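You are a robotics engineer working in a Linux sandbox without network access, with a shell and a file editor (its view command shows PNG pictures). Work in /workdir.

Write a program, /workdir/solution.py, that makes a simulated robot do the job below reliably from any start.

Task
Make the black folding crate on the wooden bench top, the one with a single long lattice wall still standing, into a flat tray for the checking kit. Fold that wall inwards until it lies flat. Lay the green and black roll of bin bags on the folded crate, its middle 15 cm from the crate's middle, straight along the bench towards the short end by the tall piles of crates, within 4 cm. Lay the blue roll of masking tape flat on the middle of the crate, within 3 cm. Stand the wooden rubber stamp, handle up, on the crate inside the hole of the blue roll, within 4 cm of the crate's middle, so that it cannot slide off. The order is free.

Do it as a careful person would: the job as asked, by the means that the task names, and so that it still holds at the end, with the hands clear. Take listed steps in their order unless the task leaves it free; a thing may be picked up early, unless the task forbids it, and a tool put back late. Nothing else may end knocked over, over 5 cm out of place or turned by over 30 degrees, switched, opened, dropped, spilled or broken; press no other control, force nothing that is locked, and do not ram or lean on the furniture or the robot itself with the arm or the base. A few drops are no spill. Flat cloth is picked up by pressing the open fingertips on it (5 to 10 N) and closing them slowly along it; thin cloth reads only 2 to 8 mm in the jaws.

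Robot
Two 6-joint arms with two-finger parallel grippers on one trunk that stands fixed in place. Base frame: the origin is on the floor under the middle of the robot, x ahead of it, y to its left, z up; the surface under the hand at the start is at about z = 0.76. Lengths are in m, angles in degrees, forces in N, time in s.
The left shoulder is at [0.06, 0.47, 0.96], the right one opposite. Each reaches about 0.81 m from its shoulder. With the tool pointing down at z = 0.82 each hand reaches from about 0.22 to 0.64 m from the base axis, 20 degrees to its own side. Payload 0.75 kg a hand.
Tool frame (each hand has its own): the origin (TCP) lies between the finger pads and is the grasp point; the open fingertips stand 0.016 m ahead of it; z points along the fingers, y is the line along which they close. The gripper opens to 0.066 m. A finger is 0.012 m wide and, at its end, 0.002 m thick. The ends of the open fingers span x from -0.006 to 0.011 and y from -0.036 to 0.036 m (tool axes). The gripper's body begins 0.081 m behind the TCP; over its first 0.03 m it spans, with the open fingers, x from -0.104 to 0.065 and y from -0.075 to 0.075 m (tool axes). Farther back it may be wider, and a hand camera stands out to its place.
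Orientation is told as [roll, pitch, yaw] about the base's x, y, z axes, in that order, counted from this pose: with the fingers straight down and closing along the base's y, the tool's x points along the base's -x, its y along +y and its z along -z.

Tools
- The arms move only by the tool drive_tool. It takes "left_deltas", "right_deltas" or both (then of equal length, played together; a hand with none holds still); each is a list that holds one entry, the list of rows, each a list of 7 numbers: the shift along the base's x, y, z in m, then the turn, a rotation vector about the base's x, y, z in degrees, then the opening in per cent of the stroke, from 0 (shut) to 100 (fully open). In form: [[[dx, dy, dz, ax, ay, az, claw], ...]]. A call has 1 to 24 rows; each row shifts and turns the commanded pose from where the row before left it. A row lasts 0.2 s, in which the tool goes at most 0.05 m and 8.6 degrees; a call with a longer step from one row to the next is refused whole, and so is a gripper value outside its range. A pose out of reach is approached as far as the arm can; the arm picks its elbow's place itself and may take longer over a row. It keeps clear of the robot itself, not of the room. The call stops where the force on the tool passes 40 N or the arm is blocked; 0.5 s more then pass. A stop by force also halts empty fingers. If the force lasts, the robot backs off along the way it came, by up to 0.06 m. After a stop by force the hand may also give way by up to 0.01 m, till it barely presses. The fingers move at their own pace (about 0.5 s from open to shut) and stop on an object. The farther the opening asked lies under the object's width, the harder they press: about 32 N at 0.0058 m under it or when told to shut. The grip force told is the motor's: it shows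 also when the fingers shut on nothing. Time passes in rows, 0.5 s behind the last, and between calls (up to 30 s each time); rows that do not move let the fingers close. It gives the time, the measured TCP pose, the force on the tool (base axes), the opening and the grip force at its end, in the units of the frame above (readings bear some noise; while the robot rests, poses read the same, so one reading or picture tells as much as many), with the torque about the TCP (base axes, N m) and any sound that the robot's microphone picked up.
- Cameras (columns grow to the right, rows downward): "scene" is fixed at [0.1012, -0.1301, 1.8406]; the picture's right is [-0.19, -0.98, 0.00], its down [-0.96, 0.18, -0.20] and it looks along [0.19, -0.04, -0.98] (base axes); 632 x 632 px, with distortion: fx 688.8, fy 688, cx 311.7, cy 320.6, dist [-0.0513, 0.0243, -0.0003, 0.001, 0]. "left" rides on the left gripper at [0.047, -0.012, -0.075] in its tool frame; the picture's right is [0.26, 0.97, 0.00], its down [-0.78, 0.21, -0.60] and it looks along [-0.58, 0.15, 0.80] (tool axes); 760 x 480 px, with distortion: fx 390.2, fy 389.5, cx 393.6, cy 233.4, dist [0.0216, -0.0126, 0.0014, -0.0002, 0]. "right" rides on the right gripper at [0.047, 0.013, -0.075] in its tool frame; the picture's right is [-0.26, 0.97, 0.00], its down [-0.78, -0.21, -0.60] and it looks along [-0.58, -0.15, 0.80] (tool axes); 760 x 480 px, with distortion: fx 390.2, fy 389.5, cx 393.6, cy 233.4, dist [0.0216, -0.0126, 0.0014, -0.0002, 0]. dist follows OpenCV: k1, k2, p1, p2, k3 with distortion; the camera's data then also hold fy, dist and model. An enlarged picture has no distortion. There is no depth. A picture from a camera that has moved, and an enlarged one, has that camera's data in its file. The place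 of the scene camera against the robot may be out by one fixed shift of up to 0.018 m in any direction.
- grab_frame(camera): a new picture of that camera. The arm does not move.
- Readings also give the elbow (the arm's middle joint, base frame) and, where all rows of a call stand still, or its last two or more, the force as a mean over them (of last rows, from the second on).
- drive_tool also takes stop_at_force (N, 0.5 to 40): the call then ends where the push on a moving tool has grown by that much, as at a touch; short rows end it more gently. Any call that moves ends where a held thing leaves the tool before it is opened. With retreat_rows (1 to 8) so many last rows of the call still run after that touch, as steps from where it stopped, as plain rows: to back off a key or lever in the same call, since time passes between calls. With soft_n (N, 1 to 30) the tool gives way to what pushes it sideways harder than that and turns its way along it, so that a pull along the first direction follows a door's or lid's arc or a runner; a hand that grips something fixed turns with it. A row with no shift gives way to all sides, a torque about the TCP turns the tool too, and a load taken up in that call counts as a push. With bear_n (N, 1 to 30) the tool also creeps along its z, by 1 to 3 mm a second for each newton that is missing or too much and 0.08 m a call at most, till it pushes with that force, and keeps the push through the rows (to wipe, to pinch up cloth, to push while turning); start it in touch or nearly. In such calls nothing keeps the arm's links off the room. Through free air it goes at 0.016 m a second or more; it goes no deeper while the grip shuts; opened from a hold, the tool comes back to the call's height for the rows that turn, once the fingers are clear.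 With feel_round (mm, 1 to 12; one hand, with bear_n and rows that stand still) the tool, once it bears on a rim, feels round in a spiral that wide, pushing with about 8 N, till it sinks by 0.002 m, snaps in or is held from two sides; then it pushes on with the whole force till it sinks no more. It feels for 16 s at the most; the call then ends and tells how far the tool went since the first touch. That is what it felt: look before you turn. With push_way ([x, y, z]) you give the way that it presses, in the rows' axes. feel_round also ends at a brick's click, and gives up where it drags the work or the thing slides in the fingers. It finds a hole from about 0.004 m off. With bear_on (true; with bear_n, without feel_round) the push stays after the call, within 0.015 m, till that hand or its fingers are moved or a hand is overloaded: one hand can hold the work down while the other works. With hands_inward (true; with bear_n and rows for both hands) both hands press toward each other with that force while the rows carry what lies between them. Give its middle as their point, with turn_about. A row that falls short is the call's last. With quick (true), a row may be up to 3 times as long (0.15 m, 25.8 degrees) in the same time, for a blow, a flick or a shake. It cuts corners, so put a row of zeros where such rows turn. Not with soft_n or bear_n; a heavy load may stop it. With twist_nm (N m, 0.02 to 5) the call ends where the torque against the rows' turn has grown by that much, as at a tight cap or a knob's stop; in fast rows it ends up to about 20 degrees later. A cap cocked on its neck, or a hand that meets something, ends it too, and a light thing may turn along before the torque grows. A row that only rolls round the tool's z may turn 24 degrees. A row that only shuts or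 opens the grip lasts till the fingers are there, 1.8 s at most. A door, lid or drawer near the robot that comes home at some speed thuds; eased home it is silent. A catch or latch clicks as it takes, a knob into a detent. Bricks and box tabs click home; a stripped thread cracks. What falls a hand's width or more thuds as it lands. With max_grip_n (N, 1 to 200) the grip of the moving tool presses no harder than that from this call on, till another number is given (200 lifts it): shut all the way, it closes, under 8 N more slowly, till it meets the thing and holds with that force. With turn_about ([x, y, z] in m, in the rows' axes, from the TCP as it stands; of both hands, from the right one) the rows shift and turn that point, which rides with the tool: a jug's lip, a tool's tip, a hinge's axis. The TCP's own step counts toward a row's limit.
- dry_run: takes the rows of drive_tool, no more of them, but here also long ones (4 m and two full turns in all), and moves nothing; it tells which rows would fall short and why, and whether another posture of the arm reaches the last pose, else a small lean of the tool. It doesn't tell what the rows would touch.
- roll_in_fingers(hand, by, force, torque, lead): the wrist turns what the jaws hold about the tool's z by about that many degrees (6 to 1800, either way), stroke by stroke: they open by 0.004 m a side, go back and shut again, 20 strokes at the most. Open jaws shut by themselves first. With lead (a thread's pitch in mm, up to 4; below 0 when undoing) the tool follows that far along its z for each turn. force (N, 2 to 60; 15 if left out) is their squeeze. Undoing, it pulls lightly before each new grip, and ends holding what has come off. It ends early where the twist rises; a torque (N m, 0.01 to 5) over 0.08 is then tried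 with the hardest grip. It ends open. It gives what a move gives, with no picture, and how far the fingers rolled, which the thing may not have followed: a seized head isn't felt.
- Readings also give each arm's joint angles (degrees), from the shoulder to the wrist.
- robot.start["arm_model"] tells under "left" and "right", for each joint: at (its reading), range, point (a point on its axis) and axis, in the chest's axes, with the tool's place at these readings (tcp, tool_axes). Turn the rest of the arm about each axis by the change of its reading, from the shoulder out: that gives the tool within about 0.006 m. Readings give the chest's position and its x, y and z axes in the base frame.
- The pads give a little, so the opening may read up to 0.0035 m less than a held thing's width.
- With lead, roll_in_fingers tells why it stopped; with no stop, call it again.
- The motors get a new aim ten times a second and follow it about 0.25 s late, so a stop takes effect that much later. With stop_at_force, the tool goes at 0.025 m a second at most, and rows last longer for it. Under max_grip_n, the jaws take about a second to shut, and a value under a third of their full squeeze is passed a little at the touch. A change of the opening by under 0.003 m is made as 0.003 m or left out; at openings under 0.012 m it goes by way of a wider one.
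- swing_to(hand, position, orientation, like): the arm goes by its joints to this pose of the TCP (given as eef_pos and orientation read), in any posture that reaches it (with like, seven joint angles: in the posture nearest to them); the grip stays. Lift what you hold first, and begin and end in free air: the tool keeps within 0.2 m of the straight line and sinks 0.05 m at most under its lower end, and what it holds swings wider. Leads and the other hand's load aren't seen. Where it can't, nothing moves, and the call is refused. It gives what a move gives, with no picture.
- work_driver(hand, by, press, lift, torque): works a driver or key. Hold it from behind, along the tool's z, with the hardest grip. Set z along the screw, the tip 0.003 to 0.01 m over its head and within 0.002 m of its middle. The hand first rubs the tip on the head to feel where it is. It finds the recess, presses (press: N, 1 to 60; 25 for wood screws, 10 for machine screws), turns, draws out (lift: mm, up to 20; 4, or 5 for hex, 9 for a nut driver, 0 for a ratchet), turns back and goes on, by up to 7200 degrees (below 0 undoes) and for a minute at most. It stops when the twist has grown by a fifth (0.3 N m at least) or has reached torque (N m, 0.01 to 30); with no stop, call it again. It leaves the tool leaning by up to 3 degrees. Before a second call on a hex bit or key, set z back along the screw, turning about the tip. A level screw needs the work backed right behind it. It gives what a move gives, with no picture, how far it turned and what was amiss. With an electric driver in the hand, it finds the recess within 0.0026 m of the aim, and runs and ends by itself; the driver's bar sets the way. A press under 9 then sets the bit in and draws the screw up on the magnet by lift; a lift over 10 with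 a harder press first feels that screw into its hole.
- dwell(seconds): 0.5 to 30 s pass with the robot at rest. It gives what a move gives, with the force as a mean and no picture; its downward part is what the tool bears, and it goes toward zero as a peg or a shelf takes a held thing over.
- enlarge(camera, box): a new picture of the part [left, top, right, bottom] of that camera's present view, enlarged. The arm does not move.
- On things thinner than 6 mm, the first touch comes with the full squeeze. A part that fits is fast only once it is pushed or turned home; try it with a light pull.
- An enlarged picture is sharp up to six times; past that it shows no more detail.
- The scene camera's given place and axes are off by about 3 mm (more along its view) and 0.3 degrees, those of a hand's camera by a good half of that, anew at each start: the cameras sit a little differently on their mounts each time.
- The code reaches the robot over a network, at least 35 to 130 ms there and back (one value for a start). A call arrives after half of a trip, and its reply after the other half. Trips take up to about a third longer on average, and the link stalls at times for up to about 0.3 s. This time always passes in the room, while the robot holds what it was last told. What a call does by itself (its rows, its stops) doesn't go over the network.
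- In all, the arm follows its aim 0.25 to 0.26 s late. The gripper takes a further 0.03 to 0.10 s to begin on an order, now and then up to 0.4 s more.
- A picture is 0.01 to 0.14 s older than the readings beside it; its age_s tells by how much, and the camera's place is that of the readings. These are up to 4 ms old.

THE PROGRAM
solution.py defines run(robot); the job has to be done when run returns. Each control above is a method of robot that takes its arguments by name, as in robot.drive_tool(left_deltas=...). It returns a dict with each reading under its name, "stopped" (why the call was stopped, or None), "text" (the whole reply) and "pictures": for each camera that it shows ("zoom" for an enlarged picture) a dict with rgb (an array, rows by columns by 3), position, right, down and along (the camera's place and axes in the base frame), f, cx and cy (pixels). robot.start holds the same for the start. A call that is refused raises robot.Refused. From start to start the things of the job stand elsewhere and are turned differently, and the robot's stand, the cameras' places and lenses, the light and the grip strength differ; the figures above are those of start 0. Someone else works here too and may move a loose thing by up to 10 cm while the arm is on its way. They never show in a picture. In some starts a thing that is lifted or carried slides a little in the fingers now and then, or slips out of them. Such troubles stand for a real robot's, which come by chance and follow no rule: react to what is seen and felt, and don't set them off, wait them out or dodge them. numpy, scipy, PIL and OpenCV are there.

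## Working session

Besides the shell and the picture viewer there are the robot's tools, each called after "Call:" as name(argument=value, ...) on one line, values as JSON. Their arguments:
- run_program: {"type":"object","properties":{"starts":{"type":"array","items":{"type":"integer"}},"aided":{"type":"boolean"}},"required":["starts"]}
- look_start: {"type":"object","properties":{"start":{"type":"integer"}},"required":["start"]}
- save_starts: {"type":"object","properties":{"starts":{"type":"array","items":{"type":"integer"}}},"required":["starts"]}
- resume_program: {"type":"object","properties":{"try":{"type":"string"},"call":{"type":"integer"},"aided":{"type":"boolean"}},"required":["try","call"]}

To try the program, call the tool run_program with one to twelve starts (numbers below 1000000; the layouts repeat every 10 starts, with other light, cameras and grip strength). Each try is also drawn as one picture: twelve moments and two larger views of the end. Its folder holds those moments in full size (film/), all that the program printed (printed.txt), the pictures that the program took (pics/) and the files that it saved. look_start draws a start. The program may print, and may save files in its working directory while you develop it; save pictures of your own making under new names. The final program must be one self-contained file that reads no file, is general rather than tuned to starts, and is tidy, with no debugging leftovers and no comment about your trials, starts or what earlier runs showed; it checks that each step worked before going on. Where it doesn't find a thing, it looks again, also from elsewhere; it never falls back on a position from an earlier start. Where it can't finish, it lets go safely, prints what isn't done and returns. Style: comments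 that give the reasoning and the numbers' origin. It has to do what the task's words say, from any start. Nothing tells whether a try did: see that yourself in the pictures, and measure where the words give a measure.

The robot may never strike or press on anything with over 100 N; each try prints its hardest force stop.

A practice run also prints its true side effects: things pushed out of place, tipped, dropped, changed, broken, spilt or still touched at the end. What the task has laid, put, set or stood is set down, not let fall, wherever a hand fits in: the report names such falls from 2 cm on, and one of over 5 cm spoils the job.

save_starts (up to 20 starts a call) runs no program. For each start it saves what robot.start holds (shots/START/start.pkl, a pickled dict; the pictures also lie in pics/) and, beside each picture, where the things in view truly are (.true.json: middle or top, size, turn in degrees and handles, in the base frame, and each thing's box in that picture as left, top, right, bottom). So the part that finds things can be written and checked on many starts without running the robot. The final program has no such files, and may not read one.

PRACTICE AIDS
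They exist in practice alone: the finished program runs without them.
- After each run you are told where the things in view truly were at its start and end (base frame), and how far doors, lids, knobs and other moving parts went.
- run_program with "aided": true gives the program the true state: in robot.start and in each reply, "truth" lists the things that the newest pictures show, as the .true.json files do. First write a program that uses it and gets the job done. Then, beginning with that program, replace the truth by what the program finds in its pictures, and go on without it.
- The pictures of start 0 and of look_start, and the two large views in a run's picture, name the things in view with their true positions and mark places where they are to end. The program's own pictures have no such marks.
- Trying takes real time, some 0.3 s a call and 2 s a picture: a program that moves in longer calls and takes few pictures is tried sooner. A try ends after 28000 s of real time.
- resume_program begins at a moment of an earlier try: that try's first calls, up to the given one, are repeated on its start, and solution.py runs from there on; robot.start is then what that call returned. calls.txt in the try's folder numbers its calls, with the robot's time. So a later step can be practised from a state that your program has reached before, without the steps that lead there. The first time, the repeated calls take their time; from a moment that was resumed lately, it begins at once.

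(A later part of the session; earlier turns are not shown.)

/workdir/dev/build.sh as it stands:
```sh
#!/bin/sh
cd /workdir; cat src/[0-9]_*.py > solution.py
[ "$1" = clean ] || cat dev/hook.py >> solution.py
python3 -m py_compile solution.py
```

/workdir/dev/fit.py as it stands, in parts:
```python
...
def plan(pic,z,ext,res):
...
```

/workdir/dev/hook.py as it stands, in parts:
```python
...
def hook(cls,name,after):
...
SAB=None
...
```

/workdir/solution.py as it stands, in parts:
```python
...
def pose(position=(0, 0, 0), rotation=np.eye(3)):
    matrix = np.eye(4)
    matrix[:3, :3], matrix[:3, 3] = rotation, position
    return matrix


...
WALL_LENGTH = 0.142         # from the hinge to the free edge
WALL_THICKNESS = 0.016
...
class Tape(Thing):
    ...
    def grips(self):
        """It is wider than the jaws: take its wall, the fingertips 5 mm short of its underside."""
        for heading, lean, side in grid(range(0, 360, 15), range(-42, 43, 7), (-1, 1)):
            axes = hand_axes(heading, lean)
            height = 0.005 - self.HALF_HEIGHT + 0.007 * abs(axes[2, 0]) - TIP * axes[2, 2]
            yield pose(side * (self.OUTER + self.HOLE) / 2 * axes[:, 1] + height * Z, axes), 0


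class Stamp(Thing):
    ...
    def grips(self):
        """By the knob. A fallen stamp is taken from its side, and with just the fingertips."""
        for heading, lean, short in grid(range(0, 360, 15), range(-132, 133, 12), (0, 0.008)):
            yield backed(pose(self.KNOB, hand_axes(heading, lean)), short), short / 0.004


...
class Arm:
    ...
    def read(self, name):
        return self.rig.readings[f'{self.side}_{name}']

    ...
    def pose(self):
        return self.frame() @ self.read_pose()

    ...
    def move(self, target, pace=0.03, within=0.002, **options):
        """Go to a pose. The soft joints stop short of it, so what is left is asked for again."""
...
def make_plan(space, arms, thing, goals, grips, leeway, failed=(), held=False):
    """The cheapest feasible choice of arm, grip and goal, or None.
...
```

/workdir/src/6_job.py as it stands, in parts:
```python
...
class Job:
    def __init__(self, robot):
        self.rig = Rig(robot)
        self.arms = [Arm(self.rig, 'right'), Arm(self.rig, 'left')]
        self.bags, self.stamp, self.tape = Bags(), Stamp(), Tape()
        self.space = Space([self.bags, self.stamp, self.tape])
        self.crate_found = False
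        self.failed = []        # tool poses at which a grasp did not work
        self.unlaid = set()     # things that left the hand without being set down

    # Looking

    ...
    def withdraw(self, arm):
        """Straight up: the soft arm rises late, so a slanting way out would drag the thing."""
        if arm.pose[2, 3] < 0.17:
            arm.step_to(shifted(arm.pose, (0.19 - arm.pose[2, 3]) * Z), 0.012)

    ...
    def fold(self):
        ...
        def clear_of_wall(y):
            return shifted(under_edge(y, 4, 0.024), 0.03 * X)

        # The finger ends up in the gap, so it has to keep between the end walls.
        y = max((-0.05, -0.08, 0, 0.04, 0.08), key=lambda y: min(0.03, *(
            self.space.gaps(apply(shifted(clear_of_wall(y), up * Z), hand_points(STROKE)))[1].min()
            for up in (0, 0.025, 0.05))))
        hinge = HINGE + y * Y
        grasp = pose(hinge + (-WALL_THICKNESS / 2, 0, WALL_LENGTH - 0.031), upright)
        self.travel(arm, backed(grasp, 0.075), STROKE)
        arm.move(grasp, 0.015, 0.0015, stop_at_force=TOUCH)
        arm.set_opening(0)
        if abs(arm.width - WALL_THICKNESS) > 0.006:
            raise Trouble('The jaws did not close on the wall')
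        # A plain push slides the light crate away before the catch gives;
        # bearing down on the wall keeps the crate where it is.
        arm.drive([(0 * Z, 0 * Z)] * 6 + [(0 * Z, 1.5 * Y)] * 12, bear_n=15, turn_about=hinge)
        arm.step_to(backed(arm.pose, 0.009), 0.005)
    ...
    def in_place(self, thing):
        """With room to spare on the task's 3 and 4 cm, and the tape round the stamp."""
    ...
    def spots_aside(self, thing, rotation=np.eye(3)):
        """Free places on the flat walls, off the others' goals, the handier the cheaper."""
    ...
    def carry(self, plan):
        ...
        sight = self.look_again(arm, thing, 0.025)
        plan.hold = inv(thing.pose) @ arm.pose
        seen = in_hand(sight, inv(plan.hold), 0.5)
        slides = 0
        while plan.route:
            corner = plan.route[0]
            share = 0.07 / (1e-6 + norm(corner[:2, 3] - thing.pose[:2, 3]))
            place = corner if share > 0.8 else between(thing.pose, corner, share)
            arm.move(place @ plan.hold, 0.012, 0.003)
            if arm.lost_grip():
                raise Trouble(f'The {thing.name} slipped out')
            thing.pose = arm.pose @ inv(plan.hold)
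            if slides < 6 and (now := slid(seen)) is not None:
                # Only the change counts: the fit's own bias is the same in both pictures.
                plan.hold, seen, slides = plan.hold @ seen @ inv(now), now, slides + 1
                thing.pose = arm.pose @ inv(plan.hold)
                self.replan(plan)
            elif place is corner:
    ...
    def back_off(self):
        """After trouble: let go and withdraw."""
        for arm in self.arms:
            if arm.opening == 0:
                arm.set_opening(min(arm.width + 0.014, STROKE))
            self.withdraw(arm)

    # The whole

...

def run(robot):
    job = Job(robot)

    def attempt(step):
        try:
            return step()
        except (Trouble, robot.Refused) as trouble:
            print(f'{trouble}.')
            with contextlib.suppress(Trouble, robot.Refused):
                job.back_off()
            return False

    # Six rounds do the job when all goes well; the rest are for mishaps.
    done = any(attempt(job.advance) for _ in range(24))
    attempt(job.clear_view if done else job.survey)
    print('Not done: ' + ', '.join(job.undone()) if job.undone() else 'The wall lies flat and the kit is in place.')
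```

View /workdir/runs/014_start15/film.png

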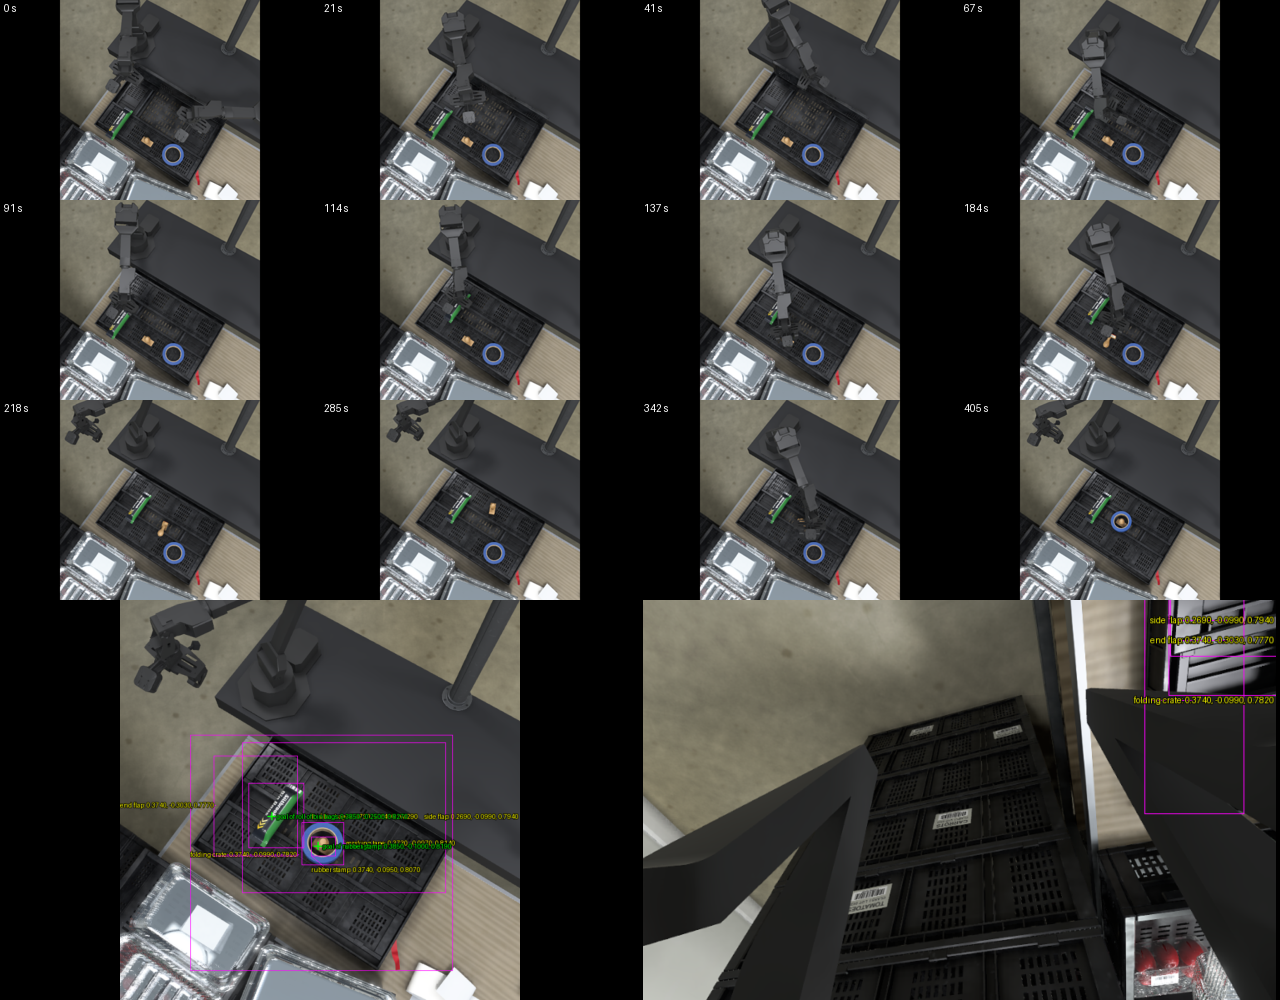

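```bash
cd /workdir && grep -n '^ *#1[1-3][0-9] ' runs/014_start15/log.txt | cut -c1-200; grep '^#\(1[1-3][0-9]\|2[0-9]\|3[0-9]\|4[0-2]\) ' runs/014_start15/moves.txt | cut -c1-170; for d in runs/009* runs/01[0-4]*; do echo -n "$d "; grep 'wall_up False' $d/log.txt | sed -n '1p;$p' | sed 's/.*moved//' | tr '\n' ' '; echo; done
```

```text
50:    #111 rest (118 2 59|-120 -8 -127) 0.01 true(118 -1 58|yaw -82 tilt 89)
51:    #113 rest (118 2 59|-120 -7 -127) 0.04 true(118 -1 58|yaw -82 tilt 89)
52:  #114 take done
53:    #115 rest (115 5 62|-114 -8 -118) 0.09 true(117 2 58|yaw -79 tilt 89)
54:    #115 hand (114 6 63|-114 -8 -118) 0.11 true(117 2 58|yaw -79 tilt 89)
55:    #117 hand (118 -2 75|-119 -7 -128) 0.06 true(119 -7 71|yaw -87 tilt 87)
57:    #124 hand (117 -3 76|-119 -7 -128) 0.05 true(117 -7 73|yaw -87 tilt 87)
58:    #131 hand (48 -4 76|-122 -5 -128) 0.05 true(48 -7 72|yaw -89 tilt 88)
59:    #135 STOP stopped in row 1 (right hand): the held thing left the tool; the commanded pose is now the measured one []
60:  #135 TROUBLE in carry The right hand stopped in row 1 (right hand): the held thing left the tool; the commanded pose is now the measured one
61:  #137 back_off done
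#20 r n1  [ -4.8   5.  -17.9] [ 187.7 -177.4  976.3] F[-4.0, -6.9, 0.3] w0.066
#21 r n6 {'stop_at_force': 20} [ -1.7  -0.4 -75.9] [ 188.8 -173.6  904.3] F[2.1, 1.5, 6.0] w0.066
#22 r n1 {'stop_at_force': 20} [ 0.6 -6.2 -4.4] [ 188.4 -179.8  898.3] F[-1.0, 3.4, 5.9] w0.066
#23 r n1 {'stop_at_force': 20} [ 1.3 -0.1  1.7] [ 189.6 -180.1  898.2] F[-0.4, 0.5, 3.4] w0.066
#24 r n1 {'stop_at_force': 20} [0.1 0.2 1.8] [ 189.5 -180.6  898.2] F[-2.1, -4.1, -1.3] w0.066
#25 r n1 {'stop_at_force': 20} [0.2 0.7 1.8] [ 189.3 -180.8  897.9] F[1.7, 0.7, -1.3] w0.066
#26 r n1 {'stop_at_force': 20} [0.4 0.9 2.1] [ 189.  -180.6  897.9] F[1.4, 0.8, -3.0] w0.066
#27 r n1  [0. 0. 0.] [ 191.4 -180.9  898.2] F[4.7, 4.3, 0.8] w0.0157
#28 r n18 {'bear_n': 15} [0. 0. 0.] [ 225.7 -176.   896.7] F[-5.6, -11.6, 22.8] w0.0157
#29 r n2  [ 2.7 -0.6  8.5] [ 226.7 -175.8  896.6] F[-5.2, -7.1, 6.8] w0.0157
#30 r n9  [0. 0. 0.] [ 265.2 -174.4  882.5] F[-0.6, -0.4, 14.9] w0.0157
#31 r n2  [-4.9 -0.   3.9] [ 259.2 -180.   873.4] F[8.1, 5.0, -1.0] w0.0289
#32 r n2  [-4.9 -0.   3.9] [ 254.5 -180.5  872.1] F[11.5, 7.6, -5.4] w0.0412
#33 r n2  [-4.9 -0.   3.9] [ 250.  -180.4  873.7] F[13.2, 8.8, -6.6] w0.0533
#34 r n2  [-4.8 -0.   3.9] [ 245.2 -180.3  878.1] F[12.1, 9.1, -5.3] w0.066
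#35 r n5  [20.3  0.2 30.2] [ 260.3 -180.9  905.7] F[0.1, 1.2, -10.1] w0.066
#36 r n5  [ 27.    2.6 -23.3] [ 285.8 -177.6  895.6] F[-11.8, -8.3, 1.5] w0.066
#37 r n7  [ 15.    0.2 -46.5] [ 301.9 -179.1  849.4] F[-10.5, -9.2, 3.0] w0.066
#38 r n6  [  5.3   0.6 -25.4] [ 307.5 -177.5  823.3] F[-12.1, -8.9, 3.6] w0.066
#39 r n6  [  4.7  -1.8 -10.5] [ 311.5 -178.1  813.1] F[-12.0, -7.7, 4.8] w0.066
#40 r n24  [16.5 -1.3 -0.5] [ 328.7 -180.1  812.7] F[-13.7, -8.1, 3.4] w0.066
#41 r n21  [14.4 -1.2 -0.4] [ 343.1 -183.3  811.9] F[-14.1, -8.6, 4.0] w0.066
#42 r n12  [  2.1  -6.3 140.7] [ 346.3 -189.9  936.2] F[0.1, 0.0, -7.3] w0.066
#110 r n1  [5.5 0.5 5.7] [ 486.8 -106.1  873.3] F[-12.4, -10.6, 1.5] w0.0586
#112 r n9  [ 21.1   4.9 -45.6] [ 509.3 -101.5  829.1] F[-13.3, -13.6, 2.8] w0.0586
#114 r n1  [0. 0. 0.] [ 510.3 -100.9  829.1] F[-6.6, -6.0, 3.6] w0.0304
#116 r n4  [ 1.4 -7.6 13.8] [ 511.3 -109.7  841.8] F[-13.4, -15.5, -0.2] w0.0304
#118 r n1  [ 0.1 -0.1  4. ] [ 511.4 -109.8  842.2] F[-13.4, -13.8, -0.7] w0.0304
#119 r n1  [-0.1  0.   3.5] [ 511.2 -110.4  842.4] F[-10.9, -11.8, -0.9] w0.0304
#120 r n1  [0.1 0.6 3.3] [ 511.1 -109.6  842.4] F[2.9, 1.8, -0.5] w0.0304
#121 r n1  [ 0.2 -0.1  3.3] [ 511.2 -108.9  841.4] F[13.3, 13.4, -1.4] w0.0304
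#122 r n1  [ 0.2 -0.9  4.4] [ 510.8 -109.3  840.8] F[14.5, 15.8, -5.3] w0.0304
#123 r n1  [ 0.6 -0.5  5. ] [ 509.9 -110.3  842.8] F[13.8, 13.9, -5.6] w0.0304
#125 r n6  [-69.8   1.3   2.3] [ 443.6 -111.5  849.8] F[13.6, 16.0, -4.3] w0.0304
#126 r n1  [-4.2  2.2 -6.6] [ 438.7 -107.5  849. ] F[3.8, 4.8, -4.0] w0.0304
#127 r n1  [ 0.7 -1.9 -6.1] [ 438.3 -107.9  848.2] F[2.8, 3.6, -1.9] w0.0304
#128 r n1  [ 1.1 -1.5 -5.3] [ 439.4 -109.2  847.7] F[0.1, 0.5, 2.2] w0.0304
#129 r n1  [ 0.1 -0.2 -4.7] [ 439.9 -109.7  847.2] F[-5.2, -6.1, 2.2] w0.0304
#130 r n1  [-0.4  0.4 -4.1] [ 440.7 -111.3  842.5] F[-6.7, -10.4, 2.4] w0.0304
#132 r n6  [-69.8   2.4   2.7] [ 385.1 -114.1  839.3] F[16.8, 9.9, -1.8] w0.0304
#133 r n2  [-14.6   4.6   4.1] [ 376.8 -112.8  850.5] F[17.9, 4.6, 3.0] w0.0302
#134 r n1  [-6.8  3.4 -7.4] [ 375.5 -110.5  851.9] F[18.7, 5.0, 9.0] w0.0299
#135 r n1  [-5.5  1.1 -8.8] [351.6 -97.5 845.7] F[-3.2, -5.7, -1.1] w0.0
#136 r n1  [0. 0. 0.] [352.  -97.3 845.7] F[4.0, 6.2, 0.3] w0.014
#137 r n9  [  3.1  -2.1 102.9] [ 353.9 -100.3  932.6] F[-0.8, 1.2, -8.2] w0.014
#138 r n17  [ -93.6 -472.   140.9] [ 263.1 -563.9 1094.2] F[-7.4, 4.0, -8.3] w0.066
#139 r n1  [  0.   -0.7 -11.1] [ 266.9 -568.3 1084. ] F[8.6, -4.5, 6.9] w0.066
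runs/009_start4  [-2.  0.  0.] -0.0  [-2.  0.  0.] -0.0 
runs/010_start2  [1. 2. 0.] -0.0  [1. 2. 0.] -0.0 
runs/010_start3  [-2.  0.  0.] -0.0  [-2.  0.  0.] -0.0 
runs/010_start7  [2. 2. 0.] -0.0  [2. 2. 0.] -0.0 
runs/010_start8  [-1. -1.  0.] -0.0  [-1. -1.  0.] -0.0 
runs/011_start2 
runs/012_start0  [0. 0. 0.] -0.0  [0. 0. 0.] -0.0 
runs/012_start1  [2. 2. 0.] -0.0  [2. 2. 0.] -0.0 
runs/012_start5  [-1.  1.  0.] -0.0  [-1.  1.  0.] -0.0 
runs/012_start6  [-2. -1.  0.] -0.0  [-2. -1.  0.] -0.0 
runs/012_start7  [2. 2. 0.] -0.0  [2. 2. 0.] -0.0 
runs/012_start9  [0. 0. 0.] -0.0  [0. 0. 0.] -0.0 
runs/013_start11  [4. 1. 0.] -0.0  [4. 1. 0.] -0.0 
runs/013_start12  [-2.  1.  0.] -0.0  [-2.  1.  0.] -0.0 
runs/013_start15  [-5.  1.  0.] -0.0  [-5.  1.  0.] -0.0 
runs/013_start18  [ 0. -1.  0.] -0.0  [ 0. -1.  0.] -0.0 
runs/014_start15  [-5.  1.  0.] -0.0  [-11.   1.   0.] -0.0 
runs/014_start18  [-1. -2.  0.] -0.0  [-1. -2.  0.] -0.0 grep: runs/011_start2/log.txt: No such file or directory
```

```bash
cd /workdir && ls runs/014_start15/film runs/014_start15/pics | head -60
```

```text
runs/014_start15/film:
00_0s.png
01_21s.png
02_41s.png
03_67s.png
04_91s.png
05_114s.png
06_137s.png
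07_184s.png
08_218s.png
09_285s.png
10_342s.png
11_405s.png

runs/014_start15/pics:
000_left.json
000_left.png
000_right.json
000_right.png
000_scene.json
000_scene.png
004_scene.json
004_scene.png
005_zoom.json
005_zoom.png
006_right.json
006_right.png
009_right.json
009_right.png
012_right.json
012_right.png
016_right.json
016_right.png
020_right.json
020_right.png
022_zoom.json
022_zoom.png
057_zoom.json
057_zoom.png
061_right.json
061_right.png
063_right.json
063_right.png
065_right.json
065_right.png
074_right.json
074_right.png
078_right.json
078_right.png
082_right.json
082_right.png
084_right.json
084_right.png
095_zoom.json
095_zoom.png
100_right.json
100_right.png
102_right.json
102_right.png
104_right.json
```

```bash
cd /workdir && python3 - <<'E'
from PIL import Image, ImageEnhance
import glob
a=Image.open('runs/014_start15/film/11_405s.png'); print(a.size)
z=sorted(glob.glob('runs/014_start15/pics/*_zoom.png')); print(z)
import numpy as np
ims=[Image.open(f).convert('RGB') for f in (z[2],z[-1])]
ims=[Image.fromarray((255*(np.asarray(i)/255.)**0.6).astype('uint8')) for i in ims]
w,h=ims[0].size; print(w,h)
o=Image.new('RGB',(w,h//2*2)); 
o.paste(ims[0].crop((0,h//2,w,h)),(0,0)); o.paste(ims[1].crop((0,h//2,w,h)),(0,h//2)); o.save('/tmp/a.png')
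E
```

```text
(640, 400)
['runs/014_start15/pics/005_zoom.png', 'runs/014_start15/pics/022_zoom.png', 'runs/014_start15/pics/057_zoom.png', 'runs/014_start15/pics/095_zoom.png', 'runs/014_start15/pics/124_zoom.png', 'runs/014_start15/pics/167_zoom.png', 'runs/014_start15/pics/217_zoom.png', 'runs/014_start15/pics/252_zoom.png', 'runs/014_start15/pics/290_zoom.png', 'runs/014_start15/pics/301_zoom.png']
632 632
```

View /tmp/a.png

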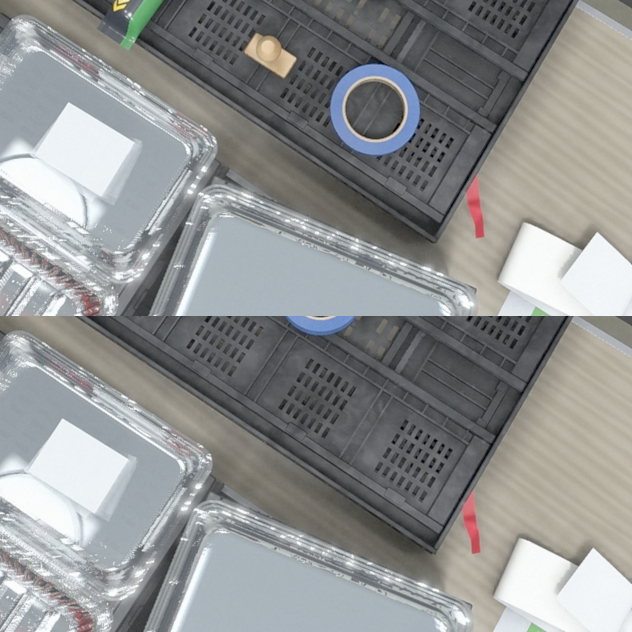

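```bash
cd /workdir && python3 - <<'E'
from PIL import Image
import glob, numpy as np
z=sorted(glob.glob('runs/014_start15/pics/*_zoom.png'))
ims=[Image.open(f).convert('RGB') for f in (z[2],z[-1])]
ims=[Image.fromarray((255*(np.asarray(i)/255.)**0.5).astype('uint8')) for i in ims]
o=Image.new('RGB',(1264,632))
o.paste(ims[0],(0,0)); o.paste(ims[1],(632,0)); o.save('/tmp/a.png')
E
```

```text
(no output)
```

View /tmp/a.png

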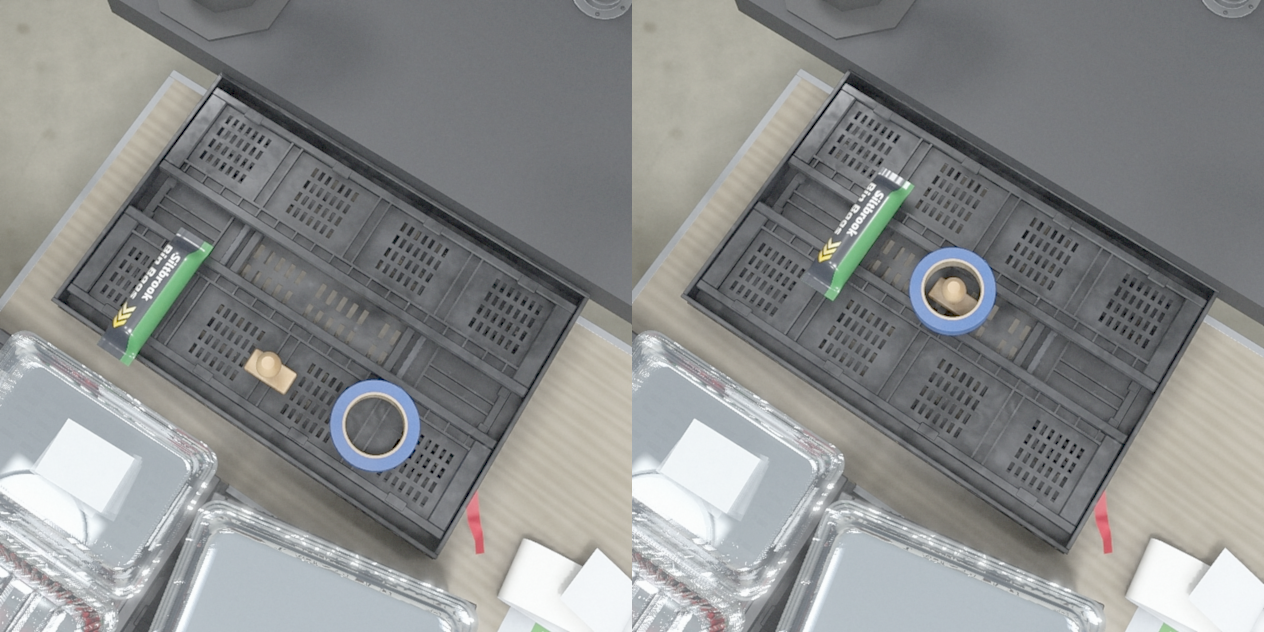

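```bash
cd /workdir; for d in runs/009* runs/01[0234]*; do echo "$d $(grep ' slots ' $d/log.txt | head -4 | sed 's/.*) \(\[[0-9, ]*\]\).*/\1/' | tr '\n' ' ') $(grep ' slots ' $d/log.txt | sed -n 4p | sed 's/.*\] \(\[.*\]\) \(\[.*\]\) \(\[.*\]\)/\1 \3/')"; done
```

```text
runs/009_start4 [35] [35, 58] [35, 58, 72] [35, 58, 72, 65]  [1.2 0.9 0.8 0.8] [13.5 -7.2  8.8]
runs/010_start2 [40] [40, 58] [40, 58, 71] [40, 58, 71, 61]  [0.8 0.7 0.6 0.9] [ 8.9 -4.   4.7]
runs/010_start3 [33] [33, 56] [33, 56, 70] [33, 56, 70, 65]  [1.3 1.2 1.1 0.9] [-5.8 10.8  4.1]
runs/010_start7 [] [53] [53, 72] [53, 72, 66]  [0.6 0.8 0.8] [ 6.2 12.2  4.6]
runs/010_start8 [37] [37, 53] [37, 53, 71] [37, 53, 71, 69]  [1.7 0.8 1.8 1.1] [-1.  11.7  1.4]
runs/012_start0 [35] [35, 55] [35, 55, 72] [35, 55, 72, 65]  [1.3 1.1 1.  1. ] [-5.3  5.4 -0.3]
runs/012_start1 [40] [40, 57] [40, 57, 61] [40, 57, 61, 68]  [1.6 1.2 1.3 1. ] [7.6 1.8 2.3]
runs/012_start5 [37] [37, 52] [37, 52, 73] [37, 52, 73, 64]  [1.1 0.9 0.7 0.9] [13.2 10.7 -3.2]
runs/012_start6 [38] [38, 55] [38, 55, 61] [38, 55, 61, 65]  [0.8 0.6 0.9 0.8] [-0.6 -2.9 12.3]
runs/012_start7 [] [55] [55, 72] [55, 72, 66]  [0.6 0.8 0.8] [ 5.  13.   3.4]
runs/012_start9 [] [53] [53, 59] [53, 59, 63]  [0.7 0.7 0.6] [ 2.6 10.8  7.4]
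runs/013_start11 [39] [39, 56] [56, 73] [56, 73, 64]  [0.8 0.7 0.8] [ 0.1 -0.1  6.5]
runs/013_start12 [34] [34, 59] [34, 59, 61] [34, 59, 61, 70]  [1.3 0.8 1.8 1. ] [-2.1  7.8  9.8]
runs/013_start15 [33] [33, 52] [33, 52, 59] [52, 59, 62]  [0.9 0.9 0.9] [-1.2  3.4  2.6]
runs/013_start18 [38] [38, 54] [38, 54, 72] [38, 54, 72, 68]  [1.3 1.1 1.  1. ] [-7.7 13.6  4.7]
runs/014_start15 [33] [33, 52] [33, 52, 61] [52, 61, 62]  [0.9 0.9 0.9] [-0.4  3.6  2.5]
runs/014_start18 [37] [37, 54] [37, 54, 71] [37, 54, 71, 68]  [1.3 1.  0.9 0.9] [-8.  13.6  5.8]
```

```bash
cd /workdir && python3 - <<'E'
p='src/6_job.py'; s=open(p).read()
def rep(old,new):
    global s
    assert s.count(old)==1,(s.count(old),old); s=s.replace(old,new)
rep('''        grasp = pose(hinge + (-WALL_THICKNESS / 2, 0, WALL_LENGTH - 0.031), upright)
''','''        # Closing jaws draw the crate to their middle. Aimed 3 mm beyond the wall's,
        # they draw it away from the robot's base plate, which may be only 1 cm off.
        grasp = pose(hinge + (0.003 - WALL_THICKNESS / 2, 0, WALL_LENGTH - 0.031), upright)
''')
rep('''        self.unlaid = set()     # things that left the hand without being set down
''','''        self.unlaid = set()     # things that left the hand without being set down
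        self.troubles = 0
''')
rep('''        """After trouble: let go and withdraw."""
        for arm in self.arms:
''','''        """After trouble: let go and withdraw."""
        self.troubles += 1
        for arm in self.arms:
            # Trouble that keeps coming may lie in the calibration, so that is made anew.
            if self.troubles % 4 == 0:
                arm.sightings.clear()
''')
rep('''            arm.move(place @ plan.hold, 0.012, 0.003)
''','''            arm.move(place @ plan.hold, 0.012, 0.003 if place is corner else 0.008)
''')
open(p,'w').write(s)
p='dev/hook.py'; s=open(p).read()
rep('''def run(robot):
    if SAB:''','''LEFT=False
_np=Job.next_plan
def _next(j):
    if LEFT and j.in_place(j.stamp) and not G.get('leftdone'):
        p=make_plan(j.space,j.arms[1:],j.tape,j.spots_aside(j.tape),list(j.tape.grips()),0)
        if p and p.arm.sightings: G['leftdone']=1
        if p: return p
    return _np(j)
Job.next_plan=_next
def run(robot):
    if SAB:''')
open(p,'w').write(s)
E
sh dev/build.sh && echo 'LEFT=True' >> solution.py; awk 'length>115 {print FILENAME": "FNR": "length}' src/*.py
```

```text
src/4_arm.py: 160: 119
src/4_arm.py: 170: 121
src/5_plan.py: 43: 116
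src/5_plan.py: 77: 119
src/5_plan.py: 97: 123
src/6_job.py: 223: 118
src/6_job.py: 272: 122
src/6_job.py: 277: 119
src/6_job.py: 458: 116
```

Call:
run_program(starts=[25,22], aided=true)

```text
start 25: the program ran to its end; ended at 334 s after 220 calls; force stops 0; side effects: none; picture: runs/015_start25/film.png
truly, at the start (base frame, m): side flap middle [0.2, -0.1, 0.858], turned to 90.0 degrees (shut 0.0, open 90.0); roll of bin bags middle [0.505, -0.281, 0.829], turned 0.0 degrees; folding crate middle [0.385, -0.1, 0.782], turned -90.0 degrees; masking tape middle [0.49, 0.05, 0.814], turned -90.0 degrees; rubber stamp middle [0.505, -0.1, 0.841], turned -90.0 degrees; release bar middle [0.385, 0.042, 0.779], slid to -0.0 (shut 0.0, open 0.007); release bar middle [0.385, -0.242, 0.779], slid to -0.0 (shut 0.0, open 0.007); end flap middle [0.385, 0.103, 0.777], turned to -0.0 degrees (shut 0.0, open 90.0); end flap middle [0.385, -0.304, 0.777], turned to -0.0 degrees (shut 0.0, open 90.0); side flap middle [0.49, -0.1, 0.794], turned to -0.0 degrees (shut 0.0, open 90.0); labelled clamshell lid middle [0.722, -0.22, 0.923], turned to 180.6 degrees (shut 0.0, open 180.0); vegetable label middle [0.719, -0.208, 0.915], turned 93.0 degrees; labelled clamshell lid middle [0.722, -0.22, 0.917], turned to 180.6 degrees (shut 0.0, open 180.0); labelled clamshell lid middle [0.722, -0.22, 0.911], turned to 180.6 degrees (shut 0.0, open 180.0); labelled clamshell lid middle [0.722, -0.22, 0.905], turned to 180.6 degrees (shut 0.0, open 180.0); vegetable label middle [0.722, -0.208, 0.903], turned 95.0 degrees
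truly, at the end (base frame, m): side flap middle [0.283, -0.1, 0.794], turned to -0.0 degrees (shut 0.0, open 90.0); roll of bin bags middle [0.398, -0.246, 0.829], turned -1.0 degrees; folding crate middle [0.388, -0.1, 0.782], turned -90.0 degrees; masking tape middle [0.394, -0.096, 0.814], turned -106.0 degrees; rubber stamp middle [0.389, -0.097, 0.807], turned -86.0 degrees; marker pen middle [0.35, 0.55, 0.769], turned 0.0 degrees; end flap middle [0.388, -0.303, 0.777], turned to -0.0 degrees (shut 0.0, open 90.0); spent backing paper middle [0.525, 0.379, 0.772], its own corners [[0.491, 0.487, 0.76], [0.461, 0.36, 0.801], [0.538, 0.348, 0.805], [0.569, 0.49, 0.761]], 52% lying open
truly, parts that move: side flap turns from 0 (shut) to 90 (open) degrees: 90 at the start, 90 to 90 on the way, 90 at the end; release bar slides from 0 (shut) to 7 (open) mm: -0 at the start, -0 to -0 on the way, -0 at the end; end flap turns from 0 (shut) to 90 (open) degrees: -0 at the start, -0 to -0 on the way, -0 at the end; end flap turns from 0 (shut) to 90 (open) degrees: -0 at the start, -0 to -0 on the way, -0 at the end; side flap turns from 0 (shut) to 90 (open) degrees: -0 at the start, -0 to -0 on the way, -0 at the end; labelled clamshell lid turns from 0 (shut) to 180 (open) degrees: 180.6 at the start, 180.6 to 180.6 on the way, 180.6 at the end; labelled clamshell lid turns from 0 (shut) to 180 (open) degrees: 180.6 at the start, 180.6 to 180.6 on the way, 180.6 at the end; labelled clamshell lid turns from 0 (shut) to 180 (open) degrees: 180.6 at the start, 180.6 to 180.6 on the way, 180.6 at the end
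The right hand stopped in row 6 (right hand): the held thing left the tool; the commanded pose is now the measured one.
The wall lies flat and the kit is in place.

start 22: the program ran to its end; ended at 317 s after 206 calls; force stops 0; side effects: none; picture: runs/015_start22/film.png
truly, at the start (base frame, m): side flap middle [0.208, -0.181, 0.858], turned to 90.0 degrees (shut 0.0, open 90.0); roll of bin bags middle [0.513, -0.361, 0.829], turned 0.0 degrees; folding crate middle [0.393, -0.18, 0.782], turned -90.0 degrees; masking tape middle [0.497, -0.03, 0.814], turned -90.0 degrees; rubber stamp middle [0.512, -0.18, 0.841], turned -90.0 degrees; release bar middle [0.392, -0.038, 0.779], slid to -0.0 (shut 0.0, open 0.007); end flap middle [0.392, 0.023, 0.777], turned to -0.0 degrees (shut 0.0, open 90.0); side flap middle [0.498, -0.18, 0.794], turned to -0.0 degrees (shut 0.0, open 90.0); release bar middle [0.393, -0.322, 0.779], slid to -0.0 (shut 0.0, open 0.007); end flap middle [0.393, -0.384, 0.777], turned to -0.0 degrees (shut 0.0, open 90.0); red tape scrap middle [0.512, 0.172, 0.765], its own corners [[0.539, 0.2, 0.774], [0.476, 0.154, 0.76], [0.485, 0.141, 0.76], [0.546, 0.193, 0.761]], 97% lying open; clamshell lid middle [0.73, 0.061, 1.026], turned to 180.0 degrees (shut 0.0, open 180.0); clamshell lid middle [0.73, 0.061, 1.031], turned to 180.0 degrees (shut 0.0, open 180.0); clamshell lid middle [0.73, 0.061, 1.02], turned to 180.0 degrees (shut 0.0, open 180.0); clamshell lid middle [0.73, 0.061, 1.037], turned to 180.0 degrees (shut 0.0, open 180.0); clamshell lid middle [0.73, 0.061, 1.043], turned to 180.0 degrees (shut 0.0, open 180.0)
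truly, at the end (base frame, m): side flap middle [0.29, -0.176, 0.794], turned to -0.0 degrees (shut 0.0, open 90.0); roll of bin bags middle [0.403, -0.326, 0.829], turned -1.0 degrees; folding crate middle [0.395, -0.176, 0.782], turned -90.0 degrees; masking tape middle [0.396, -0.168, 0.814], turned -93.0 degrees; rubber stamp middle [0.395, -0.173, 0.807], turned -89.0 degrees; marker pen middle [0.35, 0.5, 0.769], turned 0.0 degrees; end flap middle [0.395, -0.38, 0.777], turned to -0.0 degrees (shut 0.0, open 90.0)
truly, parts that move: side flap turns from 0 (shut) to 90 (open) degrees: 90 at the start, 89.8 to 90 on the way, 89.8 at the end; release bar slides from 0 (shut) to 7 (open) mm: -0 at the start, -0 to -0 on the way, -0 at the end; end flap turns from 0 (shut) to 90 (open) degrees: -0 at the start, -0 to -0 on the way, -0 at the end; side flap turns from 0 (shut) to 90 (open) degrees: -0 at the start, -0 to -0 on the way, -0 at the end; end flap turns from 0 (shut) to 90 (open) degrees: -0 at the start, -0 to -0 on the way, -0 at the end; clamshell lid turns from 0 (shut) to 180 (open) degrees: 180 at the start, 180 to 180 on the way, 180 at the end; clamshell lid turns from 0 (shut) to 180 (open) degrees: 180 at the start, 180 to 180 on the way, 180 at the end; clamshell lid turns from 0 (shut) to 180 (open) degrees: 180 at the start, 180 to 180 on the way, 180 at the end
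The left hand stopped in row 6 (left hand): the held thing left the tool; the commanded pose is now the measured one.
The wall lies flat and the kit is in place.
```

```bash
cd /workdir && for s in 25 22; do echo == $s; grep -v '^    #.* \(rest\|hand\)' runs/015_start$s/log.txt | grep -v ' OK$' | sed -n '14,$p' | cut -c1-175 | sed 's/roll of bin //; s/rubber //; s/masking //'; done
```

```text
== 25
#43 t=83 survey cpu 2 crate (394 -111 763|-0 0 0) wall_up False moved [3. 0. 0.] -0.0
    bags (119 -180 68|0 0 0) 0.00 true(120 -181 69|yaw 0 tilt 2) 
    stamp (121 -0 81|-0 -0 -179) 0.00 true(120 0 81|yaw -90 tilt 0) 
    tape (104 150 55|-0 -0 2) 0.00 true(105 150 54|yaw -90 tilt 0) 
  plan cpu 0.4 bags ('right', 'take', '(119 -180 68|0 -10 0)', 'd 0.460', 'goal', '(0 -150 68|0 0 0)', 'put', '(0 -150 68|0 -10 0)', 'open 66 66', ['(119 -180 85|0
  #52 take done
  #61 TROUBLE in carry The right hand stopped in row 6 (right hand): the held thing left the tool; the commanded pose is now the measured one
  #63 back_off done
#65 t=111 survey cpu 2 crate (394 -111 763|-0 0 0) wall_up False moved [3. 0. 0.] -0.0
    bags (86 -155 68|-0 0 -1) 0.00 true(85 -157 69|yaw -1 tilt 2) 
    stamp (121 -0 81|-0 0 1) 0.00 true(120 0 81|yaw -90 tilt 0) 
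    tape (104 150 55|-0 -0 3) 0.00 true(105 150 54|yaw -90 tilt 0) 
  plan cpu 0.3 bags ('right', 'take', '(86 -155 68|-0 0 -1)', 'd 0.472', 'goal', '(0 -150 68|0 0 0)', 'put', '(0 -150 68|0 0 0)', 'open 66 66', ['(86 -155 85|-0 0 
  #75 take done
  #91 set_down done
#93 t=145 survey cpu 3 crate (394 -111 763|0 0 0) wall_up False moved [3. 0. 0.] -0.0
    stamp (121 -0 81|-0 -0 -179) 0.01 true(120 0 81|yaw -90 tilt 0) 
    tape (104 150 55|-0 -0 3) 0.00 true(105 150 54|yaw -90 tilt 0) 
  plan cpu 0.4 stamp ('right', 'take', '(121 -0 100|10 -23 46)', 'd 0.508', 'goal', '(0 0 47|0 0 180)', 'put', '(0 0 66|9 -23 44)', 'open 58 52', ['(121 -0 99|-0 -0 -17
  #102 take done
  #121 set_down done
#124 t=186 survey cpu 3 crate (394 -111 763|0 0 0) wall_up False moved [3. 0. 0.] -0.0
    tape (104 150 55|-0 -0 2) 0.00 true(105 150 54|yaw -90 tilt 0) 
  plan cpu 2.0 tape ('left', 'take', '(65 125 64|-14 -26 -56)', 'd 0.514', 'goal', '(-105 80 55|0 0 0)', 'put', '(-146 57 64|-15 -25 -59)', 'open 44 38', ['(104 150 71
  #127 slots (-192 147 290|1 -1 17) [63] [0.6] [ 0.6  0.2 -0.3  0.  -0.  -2.8] [11.5 -2.7  2.7]
  #129 slots (-197 97 239|2 -14 0) [63, 92] [0.6 0.6] [ 0.4 -0.1  0.7  0.1  0.2 -2.9] [ 12.8 -11.9   5.4]
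  #132 slots (-201 149 239|0 0 -61) [63, 92, 120] [1.  0.7 0.9] [ 0.2 -0.2 -0.9 -0.   1.8 -3.5] [ 10.1 -13.   -3.1]
  #134 slots (-155 203 243|-1 1 -80) [63, 92, 120, 127] [1.2 0.8 0.8 0.8] [-0.2 -0.5 -0.5 -0.1  1.7 -3.8] [  6.8 -15.6  -4.6]
#137 t=212 survey cpu 3 crate (394 -111 763|0 0 0) wall_up False moved [3. 0. 0.] -0.0
    tape (104 150 55|-0 -0 3) 0.00 true(105 150 54|yaw -90 tilt 0) 
  plan cpu 2.3 tape ('left', 'take', '(60 136 64|-13 -18 -71)', 'd 0.516', 'goal', '(-105 80 55|0 0 0)', 'put', '(-150 68 64|-14 -18 -74)', 'open 44 38', ['(104 150 71
  #153 take done
    #166 ABOVE (-106 81 71|0 0 -0) 0.00 true(-107 83 73|yaw -81 tilt 1)
  #172 set_down done
#175 t=262 survey cpu 3 crate (394 -111 763|0 0 0) wall_up False moved [3. 0. 0.] -0.0
    tape (-107 80 55|0 0 -1) 0.00 true(-107 80 54|yaw -81 tilt 0) 
  plan cpu 9.4 tape ('right', 'take', '(-74 47 64|5 -13 44)', 'd 0.443', 'goal', '(3 3 55|0 0 -15)', 'put', '(27 -38 64|4 -14 30)', 'open 44 28', ['(-107 80 75|0 0 -1)
  #186 take done
    #201 ABOVE (1 5 116|-0 0 -15) 0.00 true(2 4 117|yaw -106 tilt 0)
  #212 set_down done
  #218 slots (-51 -46 173|-0 -0 41) [35, 56, 72, 69, 53] [1.6 1.3 0.8 0.9 1. ] [ 0.8 -0.3  0.8 -2.9 -1.3  0.9] [ 3.  -7.   4.4]
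#218 t=326 survey cpu 7 crate (394 -111 763|0 0 0) wall_up False moved [3. 0. 0.] -0.0
== 22
#48 t=86 survey cpu 3 crate (394 -188 766|0 -0 -0) wall_up False moved [2. 4. 0.] -0.0
    bags (118 -181 68|0 0 -0) 0.00 true(120 -181 69|yaw 0 tilt 2) 
    stamp (120 0 81|-0 -0 -0) 0.00 true(120 0 81|yaw -90 tilt 0) 
    tape (103 150 55|0 0 -4) 0.00 true(105 150 54|yaw -90 tilt 0) 
  plan cpu 0.4 bags ('right', 'take', '(118 -181 68|-0 -10 -0)', 'd 0.442', 'goal', '(0 -150 68|0 0 0)', 'put', '(0 -150 68|0 -10 0)', 'open 66 66', ['(118 -181 85
  #58 take done
  #76 set_down done
#79 t=124 survey cpu 3 crate (394 -188 766|-0 -0 -0) wall_up False moved [2. 4. 0.] -0.0
    stamp (120 0 81|-0 -0 179) 0.00 true(120 0 81|yaw -90 tilt 0) 
    tape (104 150 55|0 0 -5) 0.00 true(105 150 54|yaw -90 tilt 0) 
  plan cpu 0.4 stamp ('right', 'take', '(120 0 100|3 -12 28)', 'd 0.513', 'goal', '(0 0 47|0 0 180)', 'put', '(0 0 66|3 -12 30)', 'open 58 52', ['(120 0 99|-0 -0 179)',
  #89 take done
  #106 set_down done
#110 t=165 survey cpu 2 crate (394 -188 766|-0 0 -0) wall_up False moved [2. 4. 0.] -0.0
    tape (104 150 55|0 0 -4) 0.00 true(105 150 54|yaw -90 tilt 0) 
  plan cpu 1.7 tape ('left', 'take', '(130 188 64|-13 -41 -33)', 'd 0.530', 'goal', '(-105 80 55|0 0 0)', 'put', '(-81 121 64|-11 -41 -29)', 'open 44 38', ['(104 150 7
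  #113 slots (-202 195 247|0 -0 19) [57] [0.6] [ 0.4 -0.4 -0.6  0.1 -0.   0.1] [-0.7 -4.6  4. ]
  #116 slots (-198 196 294|-2 -14 -20) [57, 91] [1.2 1.1] [ 0.3 -2.1  0.6  0.5  1.8 -0.2] [  4.3 -20.   -0. ]
  #119 slots (-199 205 234|0 0 -60) [57, 91, 114] [1.8 1.4 1.3] [ 0.2 -2.6  2.7  0.3 -0.2 -0. ] [  3.  -19.4   3.3]
  #121 slots (-102 251 236|-0 0 -100) [91, 114, 126] [0.9 1.1 0.9] [-0.6  1.7 -1.7  0.1 -0.3 -0.7] [-10.8  -0.6  13.9]
#124 t=193 survey cpu 2 crate (394 -188 766|-0 0 -0) wall_up False moved [2. 4. 0.] -0.0
    tape (104 150 55|0 0 -6) 0.00 true(105 150 54|yaw -90 tilt 0) 
  plan cpu 1.4 tape ('left', 'take', '(131 188 64|-13 -41 -34)', 'd 0.537', 'goal', '(-105 80 55|0 0 0)', 'put', '(-81 121 64|-11 -41 -29)', 'open 44 38', ['(104 150 7
  #140 take done
  plan cpu 0.5 tape ('left', 'take', '(128 185 77|-13 -40 -34)', 'd 0.538', 'goal', '(-105 80 55|0 0 0)', 'put', '(-91 124 72|-11 -41 -29)', 'open 0 38', ['(109 143 72
  #150 TROUBLE in carry The left hand stopped in row 6 (left hand): the held thing left the tool; the commanded pose is now the measured one
  #152 back_off done
#156 t=240 survey cpu 2 crate (394 -188 766|-0 0 -0) wall_up False moved [2. 4. 0.] -0.0
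    tape (3 102 55|-0 -0 2) 0.00 true(5 102 54|yaw -83 tilt 0) 
  plan cpu 8.3 tape ('right', 'take', '(-10 147 64|2 -14 16)', 'd 0.517', 'goal', '(-0 4 55|0 0 0)', 'put', '(-12 49 64|2 -14 15)', 'open 44 28', ['(3 102 91|-0 -0 2)'
  #170 take done
    #189 ABOVE (0 3 114|-0 0 0) 0.00 true(0 3 115|yaw -93 tilt 1)
  #196 set_down done
  #203 slots (-52 -45 168|1 0 41) [42, 56, 71, 65, 51] [1.1 0.7 0.9 0.8 1. ] [-1.9 -0.2  0.7  5.  -1.7 -0.2] [ -4.1 -13.8   8.1]
#203 t=307 survey cpu 7 crate (394 -188 766|-0 0 -0) wall_up False moved [2. 4. 0.] -0.0
```

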